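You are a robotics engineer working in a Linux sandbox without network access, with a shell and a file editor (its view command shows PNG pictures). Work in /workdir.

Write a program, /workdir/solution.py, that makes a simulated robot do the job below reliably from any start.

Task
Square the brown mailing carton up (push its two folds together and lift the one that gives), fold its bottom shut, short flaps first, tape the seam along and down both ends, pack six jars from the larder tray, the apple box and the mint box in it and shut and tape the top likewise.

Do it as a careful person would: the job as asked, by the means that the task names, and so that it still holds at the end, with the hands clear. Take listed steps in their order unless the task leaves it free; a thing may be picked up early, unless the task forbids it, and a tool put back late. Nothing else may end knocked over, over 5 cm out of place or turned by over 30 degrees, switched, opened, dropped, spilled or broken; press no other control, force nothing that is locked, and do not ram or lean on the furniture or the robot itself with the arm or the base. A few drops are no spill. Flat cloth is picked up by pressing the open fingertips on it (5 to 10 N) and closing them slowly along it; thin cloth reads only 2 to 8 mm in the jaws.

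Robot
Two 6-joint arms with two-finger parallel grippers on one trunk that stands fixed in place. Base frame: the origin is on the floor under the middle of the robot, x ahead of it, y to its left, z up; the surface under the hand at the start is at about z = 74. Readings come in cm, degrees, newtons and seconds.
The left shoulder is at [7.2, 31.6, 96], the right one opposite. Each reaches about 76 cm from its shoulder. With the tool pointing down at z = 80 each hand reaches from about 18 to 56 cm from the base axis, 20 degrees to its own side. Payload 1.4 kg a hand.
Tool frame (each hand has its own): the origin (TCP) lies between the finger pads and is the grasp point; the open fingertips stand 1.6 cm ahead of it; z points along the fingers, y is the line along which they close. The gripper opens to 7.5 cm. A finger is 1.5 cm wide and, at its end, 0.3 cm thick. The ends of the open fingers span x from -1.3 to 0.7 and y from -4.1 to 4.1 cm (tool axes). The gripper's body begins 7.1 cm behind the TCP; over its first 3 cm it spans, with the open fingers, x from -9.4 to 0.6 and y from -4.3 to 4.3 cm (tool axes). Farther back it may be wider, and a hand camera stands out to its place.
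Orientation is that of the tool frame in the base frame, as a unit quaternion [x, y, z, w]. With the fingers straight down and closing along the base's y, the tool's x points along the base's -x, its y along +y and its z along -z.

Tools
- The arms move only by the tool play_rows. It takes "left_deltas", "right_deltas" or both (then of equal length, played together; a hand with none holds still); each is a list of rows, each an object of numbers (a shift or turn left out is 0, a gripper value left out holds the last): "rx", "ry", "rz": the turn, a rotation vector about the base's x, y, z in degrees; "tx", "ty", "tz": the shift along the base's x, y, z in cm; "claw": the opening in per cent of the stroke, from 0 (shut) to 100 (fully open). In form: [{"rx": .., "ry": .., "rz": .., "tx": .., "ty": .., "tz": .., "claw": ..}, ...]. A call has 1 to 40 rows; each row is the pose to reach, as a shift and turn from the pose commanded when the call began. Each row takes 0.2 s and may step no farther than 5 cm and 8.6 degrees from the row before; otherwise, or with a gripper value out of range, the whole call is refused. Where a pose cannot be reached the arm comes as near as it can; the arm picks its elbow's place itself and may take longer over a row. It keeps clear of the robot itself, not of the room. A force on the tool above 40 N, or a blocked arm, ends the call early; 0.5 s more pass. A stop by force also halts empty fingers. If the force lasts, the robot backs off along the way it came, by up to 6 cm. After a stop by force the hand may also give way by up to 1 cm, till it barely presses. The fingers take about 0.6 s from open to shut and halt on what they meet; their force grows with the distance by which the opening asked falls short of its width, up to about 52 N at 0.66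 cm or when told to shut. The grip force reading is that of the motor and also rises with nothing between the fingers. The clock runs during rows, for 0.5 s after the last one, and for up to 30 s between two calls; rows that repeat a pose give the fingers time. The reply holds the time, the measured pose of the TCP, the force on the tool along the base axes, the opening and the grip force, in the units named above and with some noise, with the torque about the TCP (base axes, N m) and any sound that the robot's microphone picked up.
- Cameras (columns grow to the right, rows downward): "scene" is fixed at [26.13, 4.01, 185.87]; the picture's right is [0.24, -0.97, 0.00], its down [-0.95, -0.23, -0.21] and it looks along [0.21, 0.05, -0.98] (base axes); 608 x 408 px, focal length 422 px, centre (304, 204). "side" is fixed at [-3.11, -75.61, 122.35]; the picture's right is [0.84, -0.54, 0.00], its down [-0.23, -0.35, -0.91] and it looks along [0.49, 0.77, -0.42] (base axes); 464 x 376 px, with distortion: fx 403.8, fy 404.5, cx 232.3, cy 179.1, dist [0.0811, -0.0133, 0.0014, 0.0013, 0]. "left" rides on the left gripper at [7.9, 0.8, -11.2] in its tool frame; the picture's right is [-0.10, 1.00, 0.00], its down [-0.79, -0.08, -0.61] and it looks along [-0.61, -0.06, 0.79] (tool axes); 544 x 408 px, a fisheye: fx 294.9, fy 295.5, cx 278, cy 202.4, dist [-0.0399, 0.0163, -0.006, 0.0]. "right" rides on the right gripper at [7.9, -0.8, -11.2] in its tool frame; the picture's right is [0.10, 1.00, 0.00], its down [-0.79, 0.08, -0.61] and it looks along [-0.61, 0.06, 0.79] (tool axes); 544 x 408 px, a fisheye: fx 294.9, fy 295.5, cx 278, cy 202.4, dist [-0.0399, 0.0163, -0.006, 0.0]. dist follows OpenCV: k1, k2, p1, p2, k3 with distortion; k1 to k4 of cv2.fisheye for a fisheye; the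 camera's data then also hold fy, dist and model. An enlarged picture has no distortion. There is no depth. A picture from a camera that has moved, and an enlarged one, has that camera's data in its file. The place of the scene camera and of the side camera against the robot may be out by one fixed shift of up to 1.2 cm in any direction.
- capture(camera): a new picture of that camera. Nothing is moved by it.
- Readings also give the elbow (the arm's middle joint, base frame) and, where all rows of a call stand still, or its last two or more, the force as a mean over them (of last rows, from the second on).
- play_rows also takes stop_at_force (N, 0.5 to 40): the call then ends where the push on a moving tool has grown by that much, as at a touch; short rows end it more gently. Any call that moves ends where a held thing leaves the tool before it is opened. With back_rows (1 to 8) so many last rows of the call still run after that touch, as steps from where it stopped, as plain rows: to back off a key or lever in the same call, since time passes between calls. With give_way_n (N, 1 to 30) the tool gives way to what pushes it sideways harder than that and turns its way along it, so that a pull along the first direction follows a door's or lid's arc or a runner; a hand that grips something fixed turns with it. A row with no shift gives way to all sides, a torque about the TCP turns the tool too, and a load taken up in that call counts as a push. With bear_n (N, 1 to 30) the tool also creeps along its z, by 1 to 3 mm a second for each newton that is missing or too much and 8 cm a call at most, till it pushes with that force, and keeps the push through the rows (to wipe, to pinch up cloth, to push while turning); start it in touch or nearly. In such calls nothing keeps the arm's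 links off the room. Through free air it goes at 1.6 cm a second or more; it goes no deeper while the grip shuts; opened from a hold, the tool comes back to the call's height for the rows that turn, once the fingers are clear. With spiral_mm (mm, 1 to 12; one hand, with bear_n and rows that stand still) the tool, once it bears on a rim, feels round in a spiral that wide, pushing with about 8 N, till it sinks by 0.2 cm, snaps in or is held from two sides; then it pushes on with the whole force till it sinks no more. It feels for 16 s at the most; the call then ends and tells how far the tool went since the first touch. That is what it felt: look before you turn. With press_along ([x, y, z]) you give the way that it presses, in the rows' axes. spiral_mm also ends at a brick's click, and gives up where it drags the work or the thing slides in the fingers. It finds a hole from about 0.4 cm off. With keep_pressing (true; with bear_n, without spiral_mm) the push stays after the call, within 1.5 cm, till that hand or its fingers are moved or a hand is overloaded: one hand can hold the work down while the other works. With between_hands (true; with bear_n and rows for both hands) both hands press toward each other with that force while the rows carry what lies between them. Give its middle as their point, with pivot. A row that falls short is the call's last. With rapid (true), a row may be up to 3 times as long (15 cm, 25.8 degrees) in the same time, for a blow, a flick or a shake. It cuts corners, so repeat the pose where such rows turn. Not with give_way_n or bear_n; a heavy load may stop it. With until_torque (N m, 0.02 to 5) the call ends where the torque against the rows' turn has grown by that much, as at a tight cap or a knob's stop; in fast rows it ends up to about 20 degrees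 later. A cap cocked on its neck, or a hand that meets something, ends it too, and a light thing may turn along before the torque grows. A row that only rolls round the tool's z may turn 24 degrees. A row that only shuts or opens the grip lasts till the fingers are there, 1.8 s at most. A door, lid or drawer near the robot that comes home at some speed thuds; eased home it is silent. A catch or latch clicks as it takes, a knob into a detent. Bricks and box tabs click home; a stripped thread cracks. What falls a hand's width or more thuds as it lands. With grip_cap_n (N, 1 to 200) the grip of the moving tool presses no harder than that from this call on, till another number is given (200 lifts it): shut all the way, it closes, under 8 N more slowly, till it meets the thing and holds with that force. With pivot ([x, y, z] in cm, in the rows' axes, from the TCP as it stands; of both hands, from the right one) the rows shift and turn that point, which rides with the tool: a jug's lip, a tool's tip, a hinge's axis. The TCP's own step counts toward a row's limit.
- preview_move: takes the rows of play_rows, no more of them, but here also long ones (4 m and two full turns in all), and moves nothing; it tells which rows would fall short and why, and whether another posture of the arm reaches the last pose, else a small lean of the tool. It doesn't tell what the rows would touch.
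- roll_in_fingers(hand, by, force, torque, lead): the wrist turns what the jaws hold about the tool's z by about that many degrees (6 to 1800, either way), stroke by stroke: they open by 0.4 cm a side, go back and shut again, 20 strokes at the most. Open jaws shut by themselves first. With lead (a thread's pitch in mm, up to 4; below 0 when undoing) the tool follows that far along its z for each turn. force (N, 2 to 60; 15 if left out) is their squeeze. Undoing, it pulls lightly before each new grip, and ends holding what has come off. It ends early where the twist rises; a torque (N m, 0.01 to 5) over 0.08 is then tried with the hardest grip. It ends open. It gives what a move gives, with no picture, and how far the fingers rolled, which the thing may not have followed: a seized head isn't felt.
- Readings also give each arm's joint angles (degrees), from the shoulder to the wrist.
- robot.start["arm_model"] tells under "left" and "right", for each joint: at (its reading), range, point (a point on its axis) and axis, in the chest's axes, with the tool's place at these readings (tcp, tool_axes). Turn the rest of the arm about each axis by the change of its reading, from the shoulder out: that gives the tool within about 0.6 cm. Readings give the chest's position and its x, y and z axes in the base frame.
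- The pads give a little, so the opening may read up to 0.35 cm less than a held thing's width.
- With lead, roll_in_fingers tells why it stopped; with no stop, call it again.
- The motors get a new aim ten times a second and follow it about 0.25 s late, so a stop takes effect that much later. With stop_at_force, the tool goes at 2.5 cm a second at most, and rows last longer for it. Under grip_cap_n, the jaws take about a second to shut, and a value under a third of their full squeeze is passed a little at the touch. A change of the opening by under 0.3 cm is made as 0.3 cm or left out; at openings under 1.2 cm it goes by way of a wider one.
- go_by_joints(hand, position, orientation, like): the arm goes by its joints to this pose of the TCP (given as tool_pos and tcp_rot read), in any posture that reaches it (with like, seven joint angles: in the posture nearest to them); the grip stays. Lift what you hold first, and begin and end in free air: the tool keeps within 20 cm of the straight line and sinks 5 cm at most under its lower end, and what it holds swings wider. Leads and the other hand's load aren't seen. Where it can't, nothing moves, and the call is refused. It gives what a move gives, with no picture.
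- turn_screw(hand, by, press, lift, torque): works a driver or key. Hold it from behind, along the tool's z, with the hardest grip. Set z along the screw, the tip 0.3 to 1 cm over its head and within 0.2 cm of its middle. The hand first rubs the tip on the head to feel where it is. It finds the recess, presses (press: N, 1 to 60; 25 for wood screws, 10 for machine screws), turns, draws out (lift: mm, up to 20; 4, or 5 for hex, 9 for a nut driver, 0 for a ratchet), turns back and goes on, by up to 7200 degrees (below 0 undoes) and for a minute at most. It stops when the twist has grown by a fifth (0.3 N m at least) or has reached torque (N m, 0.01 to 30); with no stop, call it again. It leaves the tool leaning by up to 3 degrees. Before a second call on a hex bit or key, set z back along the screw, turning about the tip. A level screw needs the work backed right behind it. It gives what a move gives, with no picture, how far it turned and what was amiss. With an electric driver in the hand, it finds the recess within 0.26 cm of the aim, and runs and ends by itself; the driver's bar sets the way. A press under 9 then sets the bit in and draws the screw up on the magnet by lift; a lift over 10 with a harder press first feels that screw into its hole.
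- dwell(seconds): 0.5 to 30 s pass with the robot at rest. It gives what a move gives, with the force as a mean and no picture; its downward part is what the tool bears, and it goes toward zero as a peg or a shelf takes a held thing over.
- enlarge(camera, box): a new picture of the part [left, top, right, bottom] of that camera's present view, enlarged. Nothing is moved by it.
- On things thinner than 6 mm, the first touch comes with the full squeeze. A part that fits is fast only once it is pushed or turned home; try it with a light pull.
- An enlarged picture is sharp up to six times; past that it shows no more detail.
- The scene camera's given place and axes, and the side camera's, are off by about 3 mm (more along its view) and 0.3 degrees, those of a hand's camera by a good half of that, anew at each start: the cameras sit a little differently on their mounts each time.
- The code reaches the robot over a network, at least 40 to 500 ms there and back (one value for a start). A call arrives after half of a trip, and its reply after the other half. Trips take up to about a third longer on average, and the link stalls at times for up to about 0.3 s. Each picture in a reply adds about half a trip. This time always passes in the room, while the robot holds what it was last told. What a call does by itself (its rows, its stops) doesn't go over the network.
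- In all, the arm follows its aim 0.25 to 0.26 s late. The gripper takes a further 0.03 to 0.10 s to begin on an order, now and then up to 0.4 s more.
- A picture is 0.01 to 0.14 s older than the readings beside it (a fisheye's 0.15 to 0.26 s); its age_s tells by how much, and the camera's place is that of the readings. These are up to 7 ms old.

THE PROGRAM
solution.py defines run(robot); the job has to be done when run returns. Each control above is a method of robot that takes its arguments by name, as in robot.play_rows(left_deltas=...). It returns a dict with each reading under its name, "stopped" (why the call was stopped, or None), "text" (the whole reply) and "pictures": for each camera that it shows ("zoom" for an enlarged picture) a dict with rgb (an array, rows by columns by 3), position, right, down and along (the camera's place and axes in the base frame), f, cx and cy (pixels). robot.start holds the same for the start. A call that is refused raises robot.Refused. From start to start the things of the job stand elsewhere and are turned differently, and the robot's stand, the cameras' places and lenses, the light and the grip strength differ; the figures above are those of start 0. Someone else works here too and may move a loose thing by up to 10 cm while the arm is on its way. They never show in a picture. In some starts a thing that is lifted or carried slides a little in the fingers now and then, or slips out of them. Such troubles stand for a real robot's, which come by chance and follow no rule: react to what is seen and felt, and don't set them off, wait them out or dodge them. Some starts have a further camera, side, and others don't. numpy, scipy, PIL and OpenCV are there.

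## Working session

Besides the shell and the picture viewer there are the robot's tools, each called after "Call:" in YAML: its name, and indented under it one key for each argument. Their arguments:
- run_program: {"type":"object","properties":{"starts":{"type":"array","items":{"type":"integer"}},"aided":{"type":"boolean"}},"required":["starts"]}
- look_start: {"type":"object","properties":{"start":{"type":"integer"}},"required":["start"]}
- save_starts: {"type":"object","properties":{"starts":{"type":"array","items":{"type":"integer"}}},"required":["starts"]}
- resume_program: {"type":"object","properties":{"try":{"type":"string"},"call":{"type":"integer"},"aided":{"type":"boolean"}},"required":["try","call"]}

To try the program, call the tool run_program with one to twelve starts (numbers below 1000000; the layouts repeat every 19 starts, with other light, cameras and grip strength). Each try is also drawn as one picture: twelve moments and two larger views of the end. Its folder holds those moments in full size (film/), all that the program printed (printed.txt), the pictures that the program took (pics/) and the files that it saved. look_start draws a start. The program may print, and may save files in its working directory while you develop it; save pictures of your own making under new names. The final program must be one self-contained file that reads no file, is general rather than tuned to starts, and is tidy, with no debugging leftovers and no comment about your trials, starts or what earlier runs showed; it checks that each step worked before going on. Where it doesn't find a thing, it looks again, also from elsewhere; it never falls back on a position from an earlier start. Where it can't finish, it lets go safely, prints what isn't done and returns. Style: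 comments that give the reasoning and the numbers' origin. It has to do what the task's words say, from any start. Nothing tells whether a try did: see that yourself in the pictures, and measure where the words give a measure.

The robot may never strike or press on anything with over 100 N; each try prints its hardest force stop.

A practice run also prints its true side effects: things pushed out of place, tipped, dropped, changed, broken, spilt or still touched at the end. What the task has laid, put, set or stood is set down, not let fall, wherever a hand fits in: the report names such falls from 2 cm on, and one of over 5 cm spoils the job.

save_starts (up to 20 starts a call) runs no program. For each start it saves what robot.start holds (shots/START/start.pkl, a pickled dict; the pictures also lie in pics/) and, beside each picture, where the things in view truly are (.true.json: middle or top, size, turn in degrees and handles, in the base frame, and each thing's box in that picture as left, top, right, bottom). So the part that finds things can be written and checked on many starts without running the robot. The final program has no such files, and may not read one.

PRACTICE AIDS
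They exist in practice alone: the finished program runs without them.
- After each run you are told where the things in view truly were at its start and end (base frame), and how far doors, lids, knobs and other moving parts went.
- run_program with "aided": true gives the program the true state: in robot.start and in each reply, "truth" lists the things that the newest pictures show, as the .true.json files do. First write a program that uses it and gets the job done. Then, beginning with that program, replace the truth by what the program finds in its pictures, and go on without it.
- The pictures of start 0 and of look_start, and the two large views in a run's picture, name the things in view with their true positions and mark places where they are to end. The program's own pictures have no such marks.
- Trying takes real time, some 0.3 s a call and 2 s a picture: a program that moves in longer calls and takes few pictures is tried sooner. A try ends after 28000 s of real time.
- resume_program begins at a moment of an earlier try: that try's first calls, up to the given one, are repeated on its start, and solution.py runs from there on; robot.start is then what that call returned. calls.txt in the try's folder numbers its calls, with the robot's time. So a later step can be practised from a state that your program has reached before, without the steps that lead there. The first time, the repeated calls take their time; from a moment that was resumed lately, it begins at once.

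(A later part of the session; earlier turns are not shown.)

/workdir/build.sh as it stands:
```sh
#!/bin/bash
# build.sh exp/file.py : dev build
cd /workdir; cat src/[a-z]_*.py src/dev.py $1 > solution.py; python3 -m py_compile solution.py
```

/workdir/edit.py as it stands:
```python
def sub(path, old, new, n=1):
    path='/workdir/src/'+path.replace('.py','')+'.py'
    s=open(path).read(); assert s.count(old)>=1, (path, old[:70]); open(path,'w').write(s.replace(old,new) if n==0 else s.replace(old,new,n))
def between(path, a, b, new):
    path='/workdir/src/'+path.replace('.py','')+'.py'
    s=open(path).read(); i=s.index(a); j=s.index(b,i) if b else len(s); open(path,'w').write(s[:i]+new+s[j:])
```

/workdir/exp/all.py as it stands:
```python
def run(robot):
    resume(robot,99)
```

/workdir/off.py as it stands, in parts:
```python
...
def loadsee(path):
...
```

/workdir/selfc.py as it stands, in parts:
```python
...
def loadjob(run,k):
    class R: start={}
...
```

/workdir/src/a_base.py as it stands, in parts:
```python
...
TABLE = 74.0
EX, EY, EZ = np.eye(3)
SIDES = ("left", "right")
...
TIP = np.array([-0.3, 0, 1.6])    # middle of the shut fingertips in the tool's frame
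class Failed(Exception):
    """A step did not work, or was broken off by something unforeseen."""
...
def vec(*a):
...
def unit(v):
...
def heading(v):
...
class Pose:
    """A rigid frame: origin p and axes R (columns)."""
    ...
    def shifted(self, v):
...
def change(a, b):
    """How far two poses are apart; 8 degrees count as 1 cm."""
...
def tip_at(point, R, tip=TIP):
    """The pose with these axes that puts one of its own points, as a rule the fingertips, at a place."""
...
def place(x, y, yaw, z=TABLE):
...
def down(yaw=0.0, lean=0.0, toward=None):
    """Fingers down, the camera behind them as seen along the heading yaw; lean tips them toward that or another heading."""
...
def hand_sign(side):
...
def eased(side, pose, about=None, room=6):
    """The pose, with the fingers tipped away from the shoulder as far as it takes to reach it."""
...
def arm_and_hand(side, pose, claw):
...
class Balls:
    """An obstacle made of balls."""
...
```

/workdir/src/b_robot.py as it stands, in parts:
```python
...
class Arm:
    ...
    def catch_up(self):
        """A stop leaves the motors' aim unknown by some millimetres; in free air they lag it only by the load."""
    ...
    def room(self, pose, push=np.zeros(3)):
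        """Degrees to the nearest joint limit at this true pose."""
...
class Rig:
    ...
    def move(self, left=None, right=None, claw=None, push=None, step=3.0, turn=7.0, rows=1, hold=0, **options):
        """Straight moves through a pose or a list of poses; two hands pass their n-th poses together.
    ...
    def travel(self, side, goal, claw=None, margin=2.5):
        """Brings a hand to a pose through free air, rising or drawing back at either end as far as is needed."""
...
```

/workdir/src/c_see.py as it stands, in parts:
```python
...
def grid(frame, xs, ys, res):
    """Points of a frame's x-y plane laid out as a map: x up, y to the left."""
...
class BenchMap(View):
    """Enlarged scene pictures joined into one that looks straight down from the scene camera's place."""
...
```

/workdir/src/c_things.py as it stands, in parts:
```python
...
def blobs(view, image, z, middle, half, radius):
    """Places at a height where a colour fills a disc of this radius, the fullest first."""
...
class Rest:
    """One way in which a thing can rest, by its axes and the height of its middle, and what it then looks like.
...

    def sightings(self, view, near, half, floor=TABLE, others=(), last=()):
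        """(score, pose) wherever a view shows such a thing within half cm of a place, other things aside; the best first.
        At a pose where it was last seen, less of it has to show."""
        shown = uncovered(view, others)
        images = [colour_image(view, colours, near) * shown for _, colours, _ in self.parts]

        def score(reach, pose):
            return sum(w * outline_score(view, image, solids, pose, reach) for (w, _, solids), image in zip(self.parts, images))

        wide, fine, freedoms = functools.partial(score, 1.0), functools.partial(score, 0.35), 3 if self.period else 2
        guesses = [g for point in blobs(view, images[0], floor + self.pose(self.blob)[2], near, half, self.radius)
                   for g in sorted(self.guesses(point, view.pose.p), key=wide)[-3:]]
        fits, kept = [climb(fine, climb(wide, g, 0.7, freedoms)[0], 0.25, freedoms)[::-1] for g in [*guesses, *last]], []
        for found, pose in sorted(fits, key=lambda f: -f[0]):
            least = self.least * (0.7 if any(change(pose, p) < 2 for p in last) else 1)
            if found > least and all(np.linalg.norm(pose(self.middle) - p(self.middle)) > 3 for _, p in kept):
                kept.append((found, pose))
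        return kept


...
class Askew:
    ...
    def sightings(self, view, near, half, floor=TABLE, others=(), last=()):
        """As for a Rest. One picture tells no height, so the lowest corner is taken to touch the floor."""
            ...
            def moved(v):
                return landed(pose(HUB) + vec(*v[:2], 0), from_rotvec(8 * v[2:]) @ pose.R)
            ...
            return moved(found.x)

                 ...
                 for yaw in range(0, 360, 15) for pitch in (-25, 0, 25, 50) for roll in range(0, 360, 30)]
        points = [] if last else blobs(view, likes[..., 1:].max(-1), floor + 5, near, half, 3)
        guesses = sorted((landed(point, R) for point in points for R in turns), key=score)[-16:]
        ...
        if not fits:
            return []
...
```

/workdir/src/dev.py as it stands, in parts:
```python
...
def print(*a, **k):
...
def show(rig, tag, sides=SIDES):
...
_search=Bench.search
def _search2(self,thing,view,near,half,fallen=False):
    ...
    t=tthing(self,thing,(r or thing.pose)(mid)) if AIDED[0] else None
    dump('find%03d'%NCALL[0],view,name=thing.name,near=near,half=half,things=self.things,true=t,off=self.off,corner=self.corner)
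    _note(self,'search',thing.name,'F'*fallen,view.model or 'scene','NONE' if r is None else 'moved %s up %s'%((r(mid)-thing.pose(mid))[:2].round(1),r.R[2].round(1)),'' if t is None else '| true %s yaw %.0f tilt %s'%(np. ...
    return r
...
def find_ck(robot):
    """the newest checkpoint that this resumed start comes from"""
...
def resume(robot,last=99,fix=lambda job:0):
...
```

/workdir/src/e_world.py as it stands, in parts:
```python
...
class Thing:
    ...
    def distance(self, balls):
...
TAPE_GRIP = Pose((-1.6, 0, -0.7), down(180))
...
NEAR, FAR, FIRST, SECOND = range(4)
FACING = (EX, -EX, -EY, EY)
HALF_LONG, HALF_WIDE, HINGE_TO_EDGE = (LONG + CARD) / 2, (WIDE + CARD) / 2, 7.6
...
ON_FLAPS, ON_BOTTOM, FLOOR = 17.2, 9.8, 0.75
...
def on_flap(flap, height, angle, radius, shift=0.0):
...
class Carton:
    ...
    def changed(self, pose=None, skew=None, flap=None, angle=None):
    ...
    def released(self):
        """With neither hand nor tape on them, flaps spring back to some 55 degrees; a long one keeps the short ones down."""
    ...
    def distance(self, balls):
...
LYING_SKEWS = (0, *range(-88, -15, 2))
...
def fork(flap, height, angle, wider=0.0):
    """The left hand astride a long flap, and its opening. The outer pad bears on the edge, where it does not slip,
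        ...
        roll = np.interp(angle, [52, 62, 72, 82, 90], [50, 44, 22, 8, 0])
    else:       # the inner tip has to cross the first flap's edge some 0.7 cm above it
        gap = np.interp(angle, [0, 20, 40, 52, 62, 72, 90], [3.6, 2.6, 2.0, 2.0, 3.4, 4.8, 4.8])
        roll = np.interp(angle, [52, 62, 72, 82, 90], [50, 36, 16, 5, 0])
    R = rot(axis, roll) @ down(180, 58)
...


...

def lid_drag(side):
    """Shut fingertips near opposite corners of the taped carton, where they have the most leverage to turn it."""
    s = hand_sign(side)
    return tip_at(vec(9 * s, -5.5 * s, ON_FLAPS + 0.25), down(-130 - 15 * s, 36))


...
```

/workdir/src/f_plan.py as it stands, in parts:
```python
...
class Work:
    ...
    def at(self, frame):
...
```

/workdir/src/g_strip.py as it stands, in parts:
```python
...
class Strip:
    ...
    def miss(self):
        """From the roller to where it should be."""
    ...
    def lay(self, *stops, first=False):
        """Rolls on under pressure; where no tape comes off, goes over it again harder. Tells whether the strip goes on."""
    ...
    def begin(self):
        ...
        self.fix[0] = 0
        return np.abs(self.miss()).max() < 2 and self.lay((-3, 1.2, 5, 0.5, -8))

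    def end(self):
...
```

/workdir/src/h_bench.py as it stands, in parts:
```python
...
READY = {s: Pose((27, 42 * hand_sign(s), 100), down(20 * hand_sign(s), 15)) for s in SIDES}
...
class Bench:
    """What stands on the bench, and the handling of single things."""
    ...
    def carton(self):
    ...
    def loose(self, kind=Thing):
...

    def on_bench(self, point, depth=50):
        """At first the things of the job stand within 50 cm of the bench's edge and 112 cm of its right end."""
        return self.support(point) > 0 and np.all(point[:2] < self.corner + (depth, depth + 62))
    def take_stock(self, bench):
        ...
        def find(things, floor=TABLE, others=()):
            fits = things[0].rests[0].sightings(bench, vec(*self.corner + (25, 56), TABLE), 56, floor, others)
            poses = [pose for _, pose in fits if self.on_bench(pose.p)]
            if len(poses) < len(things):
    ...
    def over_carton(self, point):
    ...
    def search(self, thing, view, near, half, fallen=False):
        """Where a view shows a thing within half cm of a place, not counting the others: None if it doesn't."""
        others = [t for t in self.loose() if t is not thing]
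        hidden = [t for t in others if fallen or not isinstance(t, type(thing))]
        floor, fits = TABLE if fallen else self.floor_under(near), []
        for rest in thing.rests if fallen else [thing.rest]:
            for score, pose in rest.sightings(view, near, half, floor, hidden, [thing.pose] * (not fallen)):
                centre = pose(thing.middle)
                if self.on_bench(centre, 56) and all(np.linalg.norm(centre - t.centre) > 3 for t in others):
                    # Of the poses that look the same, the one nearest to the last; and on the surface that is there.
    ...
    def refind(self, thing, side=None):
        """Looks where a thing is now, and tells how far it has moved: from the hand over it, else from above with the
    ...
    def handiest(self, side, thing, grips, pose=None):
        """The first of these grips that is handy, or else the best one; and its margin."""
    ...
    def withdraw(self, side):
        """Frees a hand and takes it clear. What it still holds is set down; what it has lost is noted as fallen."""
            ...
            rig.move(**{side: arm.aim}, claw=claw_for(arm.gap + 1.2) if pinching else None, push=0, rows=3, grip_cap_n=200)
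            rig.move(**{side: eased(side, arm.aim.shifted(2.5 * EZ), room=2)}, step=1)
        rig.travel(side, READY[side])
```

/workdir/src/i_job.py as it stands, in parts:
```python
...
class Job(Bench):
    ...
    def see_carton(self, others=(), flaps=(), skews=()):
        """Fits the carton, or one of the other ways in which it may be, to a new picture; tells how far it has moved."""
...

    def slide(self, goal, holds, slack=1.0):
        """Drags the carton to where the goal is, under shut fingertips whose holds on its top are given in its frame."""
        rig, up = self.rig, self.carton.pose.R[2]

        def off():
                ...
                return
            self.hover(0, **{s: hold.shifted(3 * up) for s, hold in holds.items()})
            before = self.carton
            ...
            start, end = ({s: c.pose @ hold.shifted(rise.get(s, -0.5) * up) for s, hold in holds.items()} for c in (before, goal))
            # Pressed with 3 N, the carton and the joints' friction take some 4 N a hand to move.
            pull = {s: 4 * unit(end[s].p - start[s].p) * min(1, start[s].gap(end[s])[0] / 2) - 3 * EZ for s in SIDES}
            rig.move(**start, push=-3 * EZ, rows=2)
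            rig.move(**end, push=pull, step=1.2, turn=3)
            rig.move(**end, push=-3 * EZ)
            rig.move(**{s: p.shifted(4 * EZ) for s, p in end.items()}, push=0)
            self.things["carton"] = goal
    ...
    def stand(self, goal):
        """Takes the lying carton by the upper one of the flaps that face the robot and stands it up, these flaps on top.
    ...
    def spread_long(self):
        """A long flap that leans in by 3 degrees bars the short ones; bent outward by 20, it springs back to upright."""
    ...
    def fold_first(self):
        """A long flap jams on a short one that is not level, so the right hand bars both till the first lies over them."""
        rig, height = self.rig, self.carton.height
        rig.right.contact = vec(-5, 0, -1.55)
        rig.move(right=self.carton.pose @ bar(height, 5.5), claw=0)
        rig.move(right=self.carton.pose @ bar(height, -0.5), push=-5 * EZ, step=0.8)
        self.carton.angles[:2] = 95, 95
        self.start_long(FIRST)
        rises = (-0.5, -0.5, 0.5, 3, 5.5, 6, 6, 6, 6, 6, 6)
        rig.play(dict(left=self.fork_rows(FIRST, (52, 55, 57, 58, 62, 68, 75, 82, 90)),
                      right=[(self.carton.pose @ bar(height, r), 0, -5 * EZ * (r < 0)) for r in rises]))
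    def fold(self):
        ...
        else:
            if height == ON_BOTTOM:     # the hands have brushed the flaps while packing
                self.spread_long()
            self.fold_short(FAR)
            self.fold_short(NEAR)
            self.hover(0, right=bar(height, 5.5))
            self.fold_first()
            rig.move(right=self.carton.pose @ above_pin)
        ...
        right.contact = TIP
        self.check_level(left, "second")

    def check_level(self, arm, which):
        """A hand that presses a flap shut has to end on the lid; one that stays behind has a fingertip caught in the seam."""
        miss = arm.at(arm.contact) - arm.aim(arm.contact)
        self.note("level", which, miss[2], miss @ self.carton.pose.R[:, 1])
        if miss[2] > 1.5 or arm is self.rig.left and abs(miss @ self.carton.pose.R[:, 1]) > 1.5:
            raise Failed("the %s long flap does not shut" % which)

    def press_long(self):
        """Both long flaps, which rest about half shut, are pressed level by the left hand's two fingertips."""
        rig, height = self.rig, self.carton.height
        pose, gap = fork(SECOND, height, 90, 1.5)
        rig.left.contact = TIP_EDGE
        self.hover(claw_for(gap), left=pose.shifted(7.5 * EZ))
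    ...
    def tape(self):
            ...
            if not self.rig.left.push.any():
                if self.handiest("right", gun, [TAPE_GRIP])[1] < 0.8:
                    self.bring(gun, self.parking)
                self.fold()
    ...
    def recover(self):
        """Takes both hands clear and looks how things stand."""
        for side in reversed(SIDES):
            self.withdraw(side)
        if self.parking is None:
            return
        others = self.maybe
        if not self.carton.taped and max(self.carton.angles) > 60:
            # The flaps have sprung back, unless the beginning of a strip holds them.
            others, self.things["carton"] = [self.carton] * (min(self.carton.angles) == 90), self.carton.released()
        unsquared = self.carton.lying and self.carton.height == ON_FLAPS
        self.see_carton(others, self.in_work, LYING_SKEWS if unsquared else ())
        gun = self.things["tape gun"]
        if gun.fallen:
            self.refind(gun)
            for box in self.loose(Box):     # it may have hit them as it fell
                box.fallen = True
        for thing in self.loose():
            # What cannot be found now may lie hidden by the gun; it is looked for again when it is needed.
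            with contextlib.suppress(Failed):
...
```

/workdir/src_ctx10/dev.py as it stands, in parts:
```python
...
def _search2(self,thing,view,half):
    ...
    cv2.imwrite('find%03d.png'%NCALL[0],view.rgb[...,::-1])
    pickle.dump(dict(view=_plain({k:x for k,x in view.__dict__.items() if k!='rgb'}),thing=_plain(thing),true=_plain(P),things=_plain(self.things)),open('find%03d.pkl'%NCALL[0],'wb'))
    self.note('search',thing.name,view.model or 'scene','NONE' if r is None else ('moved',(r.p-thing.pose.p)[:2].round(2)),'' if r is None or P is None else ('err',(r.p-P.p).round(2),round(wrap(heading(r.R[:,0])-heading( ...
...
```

```bash
cd /workdir && cat > /tmp/e.py <<'E'
exec(open('/workdir/edit.py').read())
# A: withdraw
sub('h_bench','''            rig.move(**{side: eased(side, arm.aim.shifted(2.5 * EZ), room=2)}, step=1)
        rig.travel''','''            # Flaps spring up round the fingers that leave them, so over the carton the hand rises till it is clear of any.
            tip, rise = arm.at(TIP), 2.5
            if "carton" in self.things and self.over_carton(tip):
                rise = max(rise, TABLE + self.carton.height + HINGE_TO_EDGE + 1.5 - tip[2])
            rig.move(**{side: eased(side, arm.aim.shifted(rise * EZ), room=2)}, step=1, hold=1)
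            arm.catch_up()
        rig.travel''')
between('i_job','''        """Takes both hands clear and looks how things stand."""''','''        for thing in self.loose():
            # What cannot''','''        """Takes both hands clear and looks how things stand."""
        if self.parking and not self.carton.taped and max(self.carton.angles) > 60:
            # The flaps spring back, unless the beginning of a strip holds them.
            self.maybe, self.things["carton"] = [self.carton] * (min(self.carton.angles) == 90), self.carton.released()
        for side in reversed(SIDES):
            self.withdraw(side)
        if self.parking is None:
            return
        unsquared = self.carton.lying and self.carton.height == ON_FLAPS
        self.see_carton(self.maybe, self.in_work, LYING_SKEWS if unsquared else ())
        gun = self.things["tape gun"]
        if gun.fallen:
            for box in self.loose(Box):     # it may have hit them as it fell
                box.fallen = True
            self.refind(gun)
''')
# C: search
sub('h_bench','''        others = [t for t in self.loose() if t is not thing]
        hidden''','''        others = [t for t in self.loose() if t is not thing and not t.fallen]
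        hidden''')
sub('h_bench','''rest.sightings(view, near, half, floor, hidden, [thing.pose] * (not fallen)):''','''rest.sightings(view, near, half, floor, hidden, [thing.pose] * (not fallen), self.on_bench):''')
sub('h_bench','''                if self.on_bench(centre, 56) and all(''','''                if self.on_bench(centre) and all(''')
sub('h_bench','''    def on_bench(self, point, depth=50):
        """At first the things of the job stand within 50 cm of the bench's edge and 112 cm of its right end."""''','''    def on_bench(self, point, depth=56):
        """The things of the job stand within 50 cm of the bench's edge and 112 cm of its right end; a fall may add 6."""''')
sub('h_bench','''if self.on_bench(pose.p)]''','''if self.on_bench(pose.p, 50)]''')
sub('c_things','''    def sightings(self, view, near, half, floor=TABLE, others=(), last=()):
        """(score, pose) wherever a view shows such a thing within half cm of a place, other things aside; the best first.
        At a pose where it was last seen, less of it has to show."""''','''    def sightings(self, view, near, half, floor=TABLE, others=(), last=(), possible=lambda point: True):
        """(score, pose) wherever a view shows such a thing at a possible point within half cm of a place, other things
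        aside; the best first. At a pose where it was last seen, less of it has to show."""''')
sub('c_things','''        guesses = [g for point in blobs(view, images[0], floor + self.pose(self.blob)[2], near, half, self.radius)
                   for g in''','''        guesses = [g for point in filter(possible, blobs(view, images[0], floor + self.pose(self.blob)[2], near, half, self.radius))
                   for g in''')
sub('c_things','''    def sightings(self, view, near, half, floor=TABLE, others=(), last=()):
        """As for a Rest.''','''    def sightings(self, view, near, half, floor, others, last, possible):
        """As for a Rest.''')
sub('c_things','''points = [] if last else blobs(view, likes[..., 1:].max(-1), floor + 5, near, half, 3)''','''points = [] if last else filter(possible, blobs(view, likes[..., 1:].max(-1), floor + 5, near, half, 3))''')
# D: second flap
sub('e_world','''    else:       # the inner tip has to cross the first flap's edge some 0.7 cm above it
        gap = np.interp(angle, [0, 20, 40, 52, 62, 72, 90], [3.6, 2.6, 2.0, 2.0, 3.4, 4.8, 4.8])
        roll = np.interp(angle, [52, 62, 72, 82, 90], [50, 36, 16, 5, 0])''','''    else:       # the hand stands up early, so that the inner tip crosses the first flap's edge 1.3 cm above it
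        gap = np.interp(angle, [0, 20, 40, 52, 60, 68, 90], [3.6, 2.6, 2.0, 2.0, 3.4, 4.8, 4.8])
        roll = np.interp(angle, [52, 62, 72, 82, 90], [50, 24, 8, 3, 0])''')
# E
sub('g_strip','''        return np.abs(self.miss()).max() < 2 and self.lay(''','''        return bool(np.abs(self.miss()).max() < 2) and self.lay(''')
# B: bring back
sub('e_world','''def lid_drag(side):
    """Shut fingertips near opposite corners of the taped carton, where they have the most leverage to turn it."""
    s = hand_sign(side)
    return tip_at(vec(9 * s, -5.5 * s, ON_FLAPS + 0.25), down(-130 - 15 * s, 36))''','''def lid_drag(side, height=ON_FLAPS, off_seam=5.5):
    """Shut fingertips on opposite ends of the two long flaps, where they have the most leverage to turn the carton."""
    s = hand_sign(side)
    return tip_at(vec(9 * s, -off_seam * s, height + 0.25), down(-130 - 15 * s, 36))''')
sub('i_job','''    def slide(self, goal, holds, slack=1.0):
        """Drags the carton to where the goal is, under shut fingertips whose holds on its top are given in its frame."""
        rig, up = self.rig, self.carton.pose.R[2]
''','''    def slide(self, goal, holds, slack=1.0, press=3, above=3):
        """Drags the carton to where the goal is, under shut fingertips whose holds on its top are given in its frame."""
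        rig, up = self.rig, self.carton.pose.R[2]
''')
sub('i_job','''hold.shifted(3 * up) for s''','''hold.shifted(above * up) for s''')
sub('i_job','''            # Pressed with 3 N, the carton and the joints' friction take some 4 N a hand to move.
            pull = {s: 4 * unit(end[s].p - start[s].p) * min(1, start[s].gap(end[s])[0] / 2) - 3 * EZ for s in SIDES}
            rig.move(**start, push=-3 * EZ, rows=2)
            rig.move(**end, push=pull, step=1.2, turn=3)
            rig.move(**end, push=-3 * EZ)
            rig.move(**{s: p.shifted(4 * EZ) for s, p in end.items()}, push=0)''','''            # The joints' friction takes 2.5 N a hand, and the carton's half of what presses on it.
            pull = {s: (2.5 + press / 2) * unit(end[s].p - start[s].p) * min(1, start[s].gap(end[s])[0] / 2) for s in SIDES}
            rig.move(**start, push=-press * EZ, rows=2)
            rig.move(**end, push={s: pull[s] - press * EZ for s in SIDES}, step=1.2, turn=3)
            rig.move(**end, push=-press * EZ)
            rig.move(**{s: p.shifted((above + 1) * EZ) for s, p in end.items()}, push=0)''')
sub('i_job','''        else:
            if height == ON_BOTTOM:     # the hands have brushed the flaps while packing
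                self.spread_long()
''','''        else:
            if height == ON_BOTTOM:     # the hands have brushed the flaps while packing
                self.spread_long()
            else:
                self.stand(self.standing)
''')
sub('i_job','''        self.check_level(left, "second")

    def check_level''','''        self.check_level(left, "second")
        if self.astray:
            raise Failed("the carton has left its place")

    @property
    def station(self):
        return self.standing if self.carton.height == ON_FLAPS else self.upright

    @property
    def astray(self):
        """Folding shifts the carton by up to 3 cm; from 5 on, the arms would meet in taping it."""
        return change(self.carton.pose, self.station) > 4.5

    def check_level''')
sub('i_job','''        rig, height = self.rig, self.carton.height
        pose, gap = fork(SECOND, height, 90, 1.5)
''','''        rig, height = self.rig, self.carton.height
        if self.astray:
            # A flap takes 5 N to hold down there, and the packed carton weighs 11 N.
            holds = {s: lid_drag(s, height, 3) for s in SIDES}
            self.slide(self.carton.changed(self.station), holds, 1.6, 8 if height == ON_FLAPS else 13, 6)
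            rig.travel("right", READY["right"])
        pose, gap = fork(SECOND, height, 90, 1.5)
''')
sub('i_job','''                if self.handiest("right", gun, [TAPE_GRIP])[1] < 0.8:
''','''                if self.astray or self.handiest("right", gun, [TAPE_GRIP])[1] < 0.8:
''')
E
python3 /tmp/e.py; ./build.sh exp/all.py; OMP_NUM_THREADS=1 python3 /tmp/fk.py >/dev/null; cat > /tmp/fk.py <<'E'
exec(open('/workdir/selfc.py').read().split("if __name__")[0])
H=ON_BOTTOM
for a in np.linspace(52,90,9):
    p,g=fork(SECOND,H,a)
    out=FACING[SECOND]; s=np.sign(out@p.R[:,1])
    o=p(vec(0.5,s*g/2,1.6)); i=p(vec(0.5,-s*g/2,1.6)); e=on_flap(SECOND,H,a,HINGE_TO_EDGE,0*EX)
    print(a,'gap %.1f'%g,'outer',(o-vec(0,0,H)).round(1),'inner',(i-vec(0,0,H)).round(1),'edge',(e-vec(0,0,H)).round(1))
for run,k in (('084_start224',16),('084_start222',5)):
    job=loadjob(run,k); h=job.carton.height
    for P in (job.station,place(41.9,11.1,116),place(44.3,6.4,102),place(45,13.8,121),place(48,-10,140),place(35,-8,110),place(40,-2,155)):
        print(P.p[:2],[round(job.rig.arms[s].room((P@lid_drag(s,h,3)).shifted(d*EZ))) for s in SIDES for d in (0,7)], round(Balls(arm_and_hand('left',P@lid_drag('left',h,3),0)).distance(arm_and_hand('right',P@lid_drag('right',h,3),0)),1))
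E
OMP_NUM_THREADS=1 python3 /tmp/fk.py; cat off.py; sed -n '/^def dump/,/^def tthing/p' src/dev.py; head -30 ev3.py
```

```text
52.0 gap 2.0 outer [6.5 3.1 3.8] inner [6.5 1.8 2.3] edge [0.  1.8 4.8]
56.75 gap 2.8 outer [6.5 2.8 3.4] inner [6.5 0.5 1.7] edge [0.  1.4 4.3]
61.5 gap 3.7 outer [6.5 2.5 3. ] inner [ 6.5 -0.8  1.4] edge [0.  1.1 3.8]
66.25 gap 4.5 outer [6.5 2.3 2.5] inner [ 6.5 -2.   1.2] edge [0.  0.8 3.2]
71.0 gap 4.8 outer [6.5 2.2 2.1] inner [ 6.5 -2.5  1.3] edge [0.  0.5 2.6]
75.75 gap 4.8 outer [6.5 2.1 1.6] inner [ 6.5 -2.6  1.1] edge [0.  0.4 2. ]
80.5 gap 4.8 outer [6.5 2.1 1.1] inner [ 6.5 -2.7  0.8] edge [0.  0.2 1.4]
85.25 gap 4.8 outer [6.5 2.  0.6] inner [ 6.5 -2.8  0.5] edge [0.  0.1 0.8]
90.0 gap 4.8 outer [6.5 2.  0.2] inner [ 6.5 -2.8  0.2] edge [0.  0.1 0.2]
[39.  0.] [46, 56, 57, 65] 10.4
[41.9 11.1] [42, 52, 62, 48] 9.4
[44.3  6.4] [59, 59, 58, 44] 8.5
[45.  13.8] [46, 56, 53, 43] 10.0
[ 48. -10.] [61, 47, 72, 61] 10.2
[35. -8.] [53, 62, 34, 44] 9.5
[40. -2.] [56, 43, 65, 62] 9.4
[42. -7.] [59, 43, 62, 49] 10.4
[41.9 11.1] [50, 48, 49, 33] 9.4
[44.3  6.4] [61, 45, 45, 29] 8.5
[45.  13.8] [53, 48, 45, 27] 10.0
[ 48. -10.] [49, 33, 60, 45] 10.2
[35. -8.] [61, 48, 44, 43] 9.5
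[40. -2.] [43, 28, 62, 46] 9.4
import glob,pickle
OFFLINE=1
for f in sorted(glob.glob('/workdir/src/[a-z]_*.py'))+['/workdir/src/dev.py']: exec(open(f).read())
np.set_printoptions(precision=2, suppress=True, linewidth=200)
def mkview(d):
    v=View.__new__(View); v.__dict__.update(d); v.pose=Pose(*d['pose']); return v
def save(name, v):
    cv2.imwrite(name, cv2.cvtColor(v.rgb if isinstance(v, View) else v, cv2.COLOR_RGB2BGR))
def loadpic(path):
    import json
    d=json.load(open(path+'.json')); d['rgb']=cv2.cvtColor(cv2.imread(path+'.png'),cv2.COLOR_BGR2RGB); return View(d)
def ortho(v,z,x0,x1,y0,y1,res):
    X,Y=np.meshgrid(np.arange(x1,x0,-res),np.arange(y1,y0,-res),indexing='ij')
    P=np.stack([X,Y,np.full_like(X,z)],-1)
    px=v.pixel(P).astype(np.float32)
    ok=(((P-v.pose.p)@v.pose.R)[...,2]>1)&(px[...,0]>=0)&(px[...,1]>=0)&(px[...,0]<v.rgb.shape[1]-1)&(px[...,1]<v.rgb.shape[0]-1)
    return cv2.remap(v.rgb,px[...,0],px[...,1],cv2.INTER_LINEAR)*ok[...,None].astype(np.uint8),ok
def mkbench(d):
    b=BenchMap.__new__(BenchMap); b.__dict__.update(d); b.pose=Pose(*d['pose']); b.points=grid(Pose((0,0,TABLE)),b.XS,b.YS,b.RES); return b
def benches():
    import json
    for f in sorted(glob.glob('/workdir/runs/005*/data.pkl'))+sorted(glob.glob('/workdir/runs/004*/data.pkl')):
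        s=int(f.split('start')[1].split('/')[0]); D=pickle.load(open(f,'rb'))
        b=mkbench(D['map']) if 'map' in D else BenchMap([mkview(t) for t in D['tiles']])
        yield s,b,json.load(open(f'/workdir/shots/{s%19}/pics/000_scene.true.json'))['things']
def loadsee(path):
    D=pickle.load(open(path+'.pkl','rb')); v=View.__new__(View); v.__dict__.update(_live(D['view'])); v.rgb=cv2.imread(path+'.png')[...,::-1].copy()
    return v,{k:_live(x) for k,x in D.items() if k!='view'}
def drawballs(v,img,balls,col):
    m=np.zeros(img.shape[:2],np.uint8)
    for b in balls: cv2.circle(m,tuple(int(round(c*8)) for c in v.pixel(b[:3])),int(8*b[3]*cm_in_pixels(v,b[:3])),1,-1,shift=3)
    cv2.drawContours(img,cv2.findContours(m,cv2.RETR_LIST,cv2.CHAIN_APPROX_NONE)[0],-1,col,1)
def dump(file,view,**d):
    cv2.imwrite(file+'.png',view.rgb[...,::-1])
    pickle.dump(dict(view=_plain({k:x for k,x in view.__dict__.items() if k not in ('rgb','points','seen')}),truth=Rig.truth,**_plain(d)),open(file+'.pkl','wb'))
def _note2(self,*w):
    if w[0]!='fit': return _note(self,*w)
    view,fit=w[1:]; c=fit.carton; g=self.carton; d=g.pose.R.T@(c.middle-g.middle); o=''
    dump('see%03d'%NCALL[0],view,guess=g,fit=c,off=self.off,arms=self.rig.arms)
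    if AIDED[0]:
        t,ang,bad=ttube(c,None,self.off)
        if t is not None: o='| err %s %.0f A %s sk %.0f bad %.1f'%((c.middle-t.middle)[:2].round(1),wrap(heading(c.pose.R[:,0])-heading(t.pose.R[:,0])),[None if a is None else round(a) for a in ang],t.skew,bad)
    _note(self,'C %s%s at (%.1f %.1f %.0f) moved %s %.0f s %.0f/%.2f A %s sk %.0f'%('L' if c.lying else 'SU'[c.height==ON_BOTTOM],'T'*c.taped,*c.middle[:2],heading(c.pose.R[:,0]),d.round(1),wrap(heading(c.pose.R[:,0])-heading(g.pose.R[:,0])),fit.score,fit.share,[round(a) for a in c.angles],c.skew),o)
Bench.note=_note2; Bench.off=np.zeros(3)
def tthing(job,thing,near):
"""full carton fits on the logged looks: ev3.py every [jolt]"""
exec(open('/workdir/ev2.py').read())
R=_live(pickle.load(open('cases.pkl','rb'))); JOLT=float(sys.argv[2]) if len(sys.argv)>2 else 0
def free_flaps(g):
    a=g.angles
    if g.lying or g.taped or min(a)>80: return ()
    return (3,) if a[3]>30 else (2,) if a[2]>30 and a[2]<80 else () if max(a[:2])>80 else (0,) if a[0]>30 else (1,) if a[1]>30 else ()
def one(k):
    c=R[k]; v,H=load(c); g,t=c['g'],c['t']; rng=np.random.default_rng(k); t0=time.process_time()
    E=EdgeMap(v,H)
    if JOLT: g=g.changed(g.pose.turned(EZ,rng.uniform(-15,15),g.middle).shifted(JOLT*level(rng.uniform(0,360))))
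    f=fit_carton(E,g,12,25,free_flaps(g)); cpu=time.process_time()-t0; w=None
    if kind(c) in('st0','up0'): w=g.changed(tip_at(vec(*g.pose.p[:2],TABLE+HALF_WIDE+CARD/2),g.pose.R@rot(EX,-90),vec(0,0,g.height-DEEP/2)))
    if kind(c)=='lying': w=g.changed(place(*g.middle[:2],heading(g.pose.R[:,0])),0.0)
    return f,(fit_carton(E,w,12,25) if w else None),cpu
ks=list(range(0,len(R),int(sys.argv[1])))+[k for k,c in enumerate(R) if '064_start42/see10' in c['p']]
with Pool(2) as P: O=P.map(one,ks,4)
offs={}; E={}
for k,(f,w,cpu) in zip(ks,O): offs.setdefault(R[k]['p'].split('/')[1],[]).append(ref(f.carton)-ref(R[k]['t']))
for k,(f,w,cpu) in zip(ks,O):
    c=R[k]; t=c['t']; t=t.changed(t.pose.shifted(np.median(offs[c['p'].split('/')[1]],0)*(1,1,0))); e=err(t,f.carton)
    da=[0 if b is None or j not in free_flaps(c['g']) else a-b for j,(a,b) in enumerate(zip(f.carton.angles,c['ang']))]
    E.setdefault(kind(c),[]).append([*e,f.share,w.share if w else np.nan])
    if np.abs(e[:2]).max()>.7 or abs(e[2])>2.5 or np.abs(da).max()>18 or f.share<.06 or (w and w.score>f.score-5):
        print(c['p'][5:].replace('start',''),kind(c),'e',e.round(1),'s %.0f/%.2f'%f[:2],w and 'w %.0f/%.2f'%w[:2],np.round(f.carton.angles).astype(int),[a if a is None else round(a) for a in c['ang']],round(f.carton.skew),round(t.skew))
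for k,e in sorted(E.items()): e=np.array(e); print(k,len(e),'med',np.median(e,0)[:3],'mad',1.5*np.median(np.abs(e-np.median(e,0)),0)[:3],'share',np.percentile(e[:,3],[0,10,50]),'wrong',np.percentile(e[:,4],[50,100]))
print('cpu',np.mean([o[2] for o in O]))
```

```bash
cd /workdir && cat > gf.py <<'E'
# gf.py: fallen-gun searches offline, boxes unmasked
exec(open('/workdir/selfc.py').read().split("if __name__")[0])
import glob,re
from multiprocessing import Pool
Bench.note=lambda *a:0
def one(p):
    v,D=loadsee(p)
    if hasattr(v,'XS') or 'BenchMap' in str(D.get('cls','')): pass
    if D['half']>50:
        b=BenchMap.__new__(BenchMap); b.__dict__.update(v.__dict__); b.points=grid(Pose((0,0,TABLE)),b.XS,b.YS,b.RES); b.seen=v.rgb.max(-1)>0; v=b
    B=Bench.__new__(Bench); B.things=D['things']; B.corner=D['corner']; g=B.things['tape gun']; o=[]
    for f in (False,True):
        for b in B.loose(Box): b.fallen=f
        r=_search(B,g,v,D['near'],D['half'],True)
        o.append('-' if r is None else '%s %s %.0f'%(r(vec(2.33,1.62,0)).round(1),r.R[2].round(1),heading(r.R[:,0])))
    return p[5:],D['half'],o,D['true'] and (np.round(D['true']['centre']+D['off'],1),D['true']['yaw'])
ps=[]
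for f in sorted(glob.glob('runs/0[6-9]*/log.txt')):
    n=0
    for l in open(f):
        m=re.match(r'\[(\d+)\].* search tape gun F (\w+)',l)
        if m and n<(3 if '222' in f else 1) and os.path.exists(f[:-7]+'find%03d.pkl'%int(m[1])): ps.append(f[:-7]+'find%03d'%int(m[1])); n+=1
def safe(p):
    try: return one(p)
    except Exception as e: return p,repr(e)[:80]
with Pool(2) as P:
    for r in P.imap(safe,ps): print(*r)
E
OMP_NUM_THREADS=1 timeout 560 python3 gf.py
```

```text
064_start43/find370 56 ['[ 31.2 -24.2  80.3] [-0.4 -0.3 -0.9] -4', '[ 31.2 -24.2  80.3] [-0.4 -0.3 -0.9] -4'] (array([ 31.4, -23.7,  80.7]), -5.0)
065_start43/find576 56 ['[ 66.9 -24.3  78.9] [ 0.4 -0.9  0. ] -174', '[ 66.9 -24.3  78.9] [ 0.4 -0.9  0. ] -174'] None
065_start58/find532 56 ['[ 35.  -51.   76.9] [0. 0. 1.] 31', '[ 35.  -51.   76.9] [0. 0. 1.] 31'] (array([ 35.2, -50.8,  76.9]), 30.0)
065_start61/find182 56 ['[ 66.2 -32.7  78.9] [ 0.4 -0.9  0. ] 127', '[ 66.2 -32.7  78.9] [ 0.4 -0.9  0. ] 127'] None
065_start68/find483 56 ['[ 47.6 -35.3  76.9] [0. 0. 1.] -14', '[ 47.6 -35.3  76.9] [0. 0. 1.] -14'] None
066_start61/find182 56 ['[ 79.4 -30.3  76.9] [0. 0. 1.] 87', '[ 79.4 -30.3  76.9] [0. 0. 1.] 87'] None
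067_start42/find199 56 ['[ 71.  -24.6  76.9] [0. 0. 1.] 140', '[ 71.  -24.6  76.9] [0. 0. 1.] 140'] None
068_start42/find199 62 ['[ 37.1 -50.   76.9] [0. 0. 1.] 39', '[ 37.1 -50.   76.9] [0. 0. 1.] 39'] (array([ 37.1, -49.4,  76.9]), 38.0)
069_start42/find199 62 ['[ 59.7 -46.6  76.9] [0. 0. 1.] 94', '[ 59.7 -46.6  76.9] [0. 0. 1.] 94'] None
070_start42/find199 62 ['[ 64.  -47.7  76.9] [0. 0. 1.] 90', '[ 64.  -47.7  76.9] [0. 0. 1.] 88'] None
071_start42/find199 62 ['[ 67.  -40.2  76.9] [0. 0. 1.] 130', '[ 67.  -40.2  76.9] [0. 0. 1.] 130'] None
077_start215/find477 62 ['[ 43.8 -49.8  76.9] [0. 0. 1.] 46', '[ 43.8 -49.8  76.9] [0. 0. 1.] 46'] None
084_start222/find172 62 ['-', '[ 58.6 -45.2  76.5] [ 0.1  0.  -1. ] 135'] None
084_start222/find175 28 ['-', '[ 58.7 -45.3  76.6] [ 0.1 -0.  -1. ] 134'] None
084_start222/find177 28 ['-', '[ 58.5 -45.   76.5] [ 0.  0. -1.] 133'] None
084_start224/find472 62 ['[ 63.3 -17.6  76.9] [0. 0. 1.] 157', '[ 63.3 -17.6  76.9] [0. 0. 1.] 157'] None
084_start225/find167 62 ['[ 28.6 -38.   76.9] [0. 0. 1.] 54', '[ 28.6 -38.   76.9] [0. 0. 1.] 54'] None
084_start229/find189 62 ['[ 75.6 -36.5  78.9] [ 0.4 -0.9  0. ] 142', '[ 75.6 -36.5  78.9] [ 0.4 -0.9  0. ] 142'] None
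```

```bash
cd /workdir && cat > exp/x.py <<'E'
def run(robot):
    run_,k=find_ck(robot)
    resume(robot,18 if '222' in run_ else 6 if k<7 else 17)
E
./build.sh exp/x.py; for s in 222 225 229 224 226; do grep -H "CHECKPOINT \(5\|15\|16\) " runs/084_start$s/log.txt | cut -c6-; done
```

```text
084_start222/log.txt:CHECKPOINT 5 call 146 time 292.0
084_start225/log.txt:CHECKPOINT 5 call 145 time 308.9
084_start229/log.txt:CHECKPOINT 5 call 151 time 291.1
084_start224/log.txt:CHECKPOINT 5 call 152 time 332.9
084_start224/log.txt:CHECKPOINT 15 call 402 time 838.1
084_start224/log.txt:CHECKPOINT 16 call 448 time 939.6
084_start226/log.txt:CHECKPOINT 5 call 151 time 298.3
084_start226/log.txt:CHECKPOINT 15 call 364 time 732.7
084_start226/log.txt:CHECKPOINT 16 call 419 time 854.6
```

Call:
resume_program:
  try: "084_start222"
  call: 146

```text
start 222: the program ran to its end; ended at 1063 s after 403 calls; force stops 0; side effects: none; picture: runs/085_start222/film.png
truly, at the start (base frame, cm): brown mailing carton middle [43.8, 6.1, 74.2], turned -67.0 degrees; jar middle [49.5, 32.3, 77.7], turned -99.0 degrees; brown mailing carton inside top [39.9, 4.4, 81.9], turned -67.0 degrees; jar middle [41.6, 32.3, 77.7], turned -90.0 degrees; jar middle [57.4, 32.3, 77.7], turned -81.0 degrees; jar middle [41.6, 40.7, 77.7], turned -99.0 degrees; jar middle [57.4, 40.7, 77.7], turned -90.0 degrees; jar middle [49.5, 40.7, 77.7], turned -81.0 degrees; apple box middle [44.9, -39.4, 77.6], turned -81.0 degrees; mint box middle [57.8, -40.6, 77.6], turned -71.0 degrees; brown mailing carton front bottom flap middle [35.8, 2.7, 74.2], turned to 0.0 degrees (shut 90.0, open 0.0); brown mailing carton left bottom flap middle [34.8, 6.1, 74.8], turned to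 0.0 degrees (shut 90.0, open 0.0); brown mailing carton back bottom flap middle [41.7, -11.1, 75.1], turned to 0.3 degrees (shut 90.0, open 0.0); brown mailing carton right bottom flap middle [43.4, -14.1, 74.4], turned to -0.0 degrees (shut 90.0, open 0.0); brown mailing carton left wall middle [42.4, 9.3, 74.8], turned to 2.0 degrees (shut 90.0, open 0.0); brown mailing carton back wall middle [49.6, -7.7, 75.1], turned to 178.0 degrees (shut 90.0, open 0.0)
truly, at the end (base frame, cm): brown mailing carton middle [45.9, 3.1, 79.0], turned -42.0 degrees; jar middle [34.5, -3.3, 78.0], turned -30.0 degrees; brown mailing carton inside top [40.8, -2.6, 74.8], turned -42.0 degrees; jar middle [34.4, 1.9, 78.0], turned -151.0 degrees; jar middle [40.7, 3.4, 78.0], turned -110.0 degrees; jar middle [40.3, -2.3, 77.6], turned -116.0 degrees; jar middle [45.1, -0.6, 77.9], turned -108.0 degrees; jar middle [38.8, -7.1, 77.8], turned 68.0 degrees; apple box middle [48.6, -6.0, 78.3], turned -39.0 degrees; mint box middle [43.7, -10.3, 78.3], turned 88.0 degrees; larder tray middle [49.5, 36.5, 74.7], turned -90.0 degrees; brown mailing carton back wall middle [36.0, -8.6, 79.0], turned to 92.0 degrees (shut 90.0, open 0.0); brown mailing carton left wall middle [32.6, 4.7, 79.0], turned to 88.0 degrees (shut 90.0, open 0.0); brown mailing carton back top flap middle [38.6, -5.8, 83.8], turned to 90.3 degrees (shut 90.0, open 0.0); brown mailing carton left top flap middle [35.6, 2.3, 83.4], turned to 90.0 degrees (shut 90.0, open 0.0); red tape gun middle [54.7, -23.0, 76.9], turned -8.0 degrees
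truly, parts that move: brown mailing carton front bottom flap turns from 90 (shut) to 0 (open) degrees: 0 at the start, -1.4 to 90.3 on the way, 90 at the end; brown mailing carton left bottom flap turns from 90 (shut) to 0 (open) degrees: 0 at the start, 0 to 107 on the way, 89.7 at the end; brown mailing carton back bottom flap turns from 90 (shut) to 0 (open) degrees: 0.3 at the start, -12.9 to 90.3 on the way, 90 at the end; brown mailing carton right bottom flap turns from 90 (shut) to 0 (open) degrees: -0 at the start, -0 to 109.7 on the way, 89.7 at the end; brown mailing carton left wall turns from 90 (shut) to 0 (open) degrees: 2 at the start, 2 to 135 on the way, 88 at the end; brown mailing carton back wall turns from 90 (shut) to 0 (open) degrees: 178 at the start, 45 to 178 on the way, 92 at the end; brown mailing carton left top flap turns from 90 (shut) to 0 (open) degrees: 0 at the start, 0 to 101.2 on the way, 90 at the end; brown mailing carton front top flap turns from 90 (shut) to 0 (open) degrees: 0 at the start, -11.8 to 90.4 on the way, 90.3 at the end
DONE up to 18
```

Call:
resume_program:
  try: "084_start229"
  call: 151

```text
start 229: the program ran to its end; ended at 530 s after 167 calls; force stops 0; side effects: none; picture: runs/086_start229/film.png
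truly, at the start (base frame, cm): brown mailing carton middle [49.0, -10.9, 74.2], turned -113.0 degrees; jar middle [46.6, 17.3, 77.7], turned -90.0 degrees; brown mailing carton inside top [45.1, -9.3, 81.9], turned -113.0 degrees; jar middle [62.4, 17.3, 77.7], turned -81.0 degrees; jar middle [62.4, 25.7, 77.7], turned -90.0 degrees; jar middle [46.6, 25.7, 77.7], turned -99.0 degrees; jar middle [54.5, 25.7, 77.7], turned -81.0 degrees; jar middle [54.5, 17.3, 77.7], turned -99.0 degrees; apple box middle [48.6, -54.3, 77.6], turned -89.0 degrees; mint box middle [64.2, -55.4, 77.6], turned -102.0 degrees; brown mailing carton back bottom flap middle [35.2, -21.4, 75.1], turned to 0.0 degrees (shut 90.0, open 0.0); brown mailing carton front bottom flap middle [41.0, -7.6, 74.2], turned to 0.0 degrees (shut 90.0, open 0.0); brown mailing carton left bottom flap middle [42.7, -4.5, 74.9], turned to 0.0 degrees (shut 90.0, open 0.0); brown mailing carton right bottom flap middle [34.2, -24.8, 74.4], turned to -0.0 degrees (shut 90.0, open 0.0); brown mailing carton back wall middle [43.2, -24.8, 75.1], turned to 178.0 degrees (shut 90.0, open 0.0); brown mailing carton left wall middle [50.3, -7.7, 74.9], turned to 2.0 degrees (shut 90.0, open 0.0)
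truly, at the end (base frame, cm): brown mailing carton middle [36.1, -12.8, 86.4], turned -46.0 degrees; jar middle [46.6, 17.3, 77.7], turned -90.0 degrees; brown mailing carton inside top [41.7, -7.5, 90.6], turned -46.0 degrees; jar middle [62.4, 17.3, 77.7], turned -81.0 degrees; jar middle [62.4, 25.7, 77.7], turned -90.0 degrees; jar middle [46.6, 25.7, 77.7], turned -99.0 degrees; jar middle [54.5, 25.7, 77.7], turned -81.0 degrees; jar middle [54.5, 17.3, 77.7], turned -99.0 degrees; apple box middle [43.1, -54.8, 75.7], turned -85.0 degrees; mint box middle [68.3, -56.2, 75.7], turned -98.0 degrees; brown mailing carton front bottom flap middle [38.3, -10.7, 93.6], turned to 52.2 degrees (shut 90.0, open 0.0); brown mailing carton right bottom flap middle [46.8, -12.8, 91.0], turned to 87.5 degrees (shut 90.0, open 0.0); red tape gun middle [56.5, -40.3, 76.7], turned 140.0 degrees; brown mailing carton right wall middle [49.5, -15.6, 86.4], turned to 89.4 degrees (shut 90.0, open 0.0); brown mailing carton front top flap middle [36.2, -12.8, 77.8], turned to 0.6 degrees (shut 90.0, open 0.0); brown mailing carton right top flap middle [49.4, -15.6, 78.2], turned to 0.9 degrees (shut 90.0, open 0.0)
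truly, parts that move: brown mailing carton back bottom flap turns from 90 (shut) to 0 (open) degrees: 0 at the start, -10.7 to 90.3 on the way, 52.2 at the end; brown mailing carton front bottom flap turns from 90 (shut) to 0 (open) degrees: 0 at the start, -1.1 to 90.3 on the way, 52.2 at the end; brown mailing carton left bottom flap turns from 90 (shut) to 0 (open) degrees: 0 at the start, 0 to 103.9 on the way, 87.5 at the end; brown mailing carton right bottom flap turns from 90 (shut) to 0 (open) degrees: -0 at the start, -0 to 106.8 on the way, 87.5 at the end; brown mailing carton back wall turns from 90 (shut) to 0 (open) degrees: 178 at the start, 45 to 178 on the way, 90.6 at the end; brown mailing carton left wall turns from 90 (shut) to 0 (open) degrees: 2 at the start, 2 to 103.6 on the way, 89.4 at the end; brown mailing carton right wall turns from 90 (shut) to 0 (open) degrees: 2 at the start, 2 to 135 on the way, 89.4 at the end; brown mailing carton back top flap turns from 90 (shut) to 0 (open) degrees: 0.3 at the start, 0.3 to 2.1 on the way, 2.1 at the end
FAILED 6 tape the bottom the tape gun is out of reach
```

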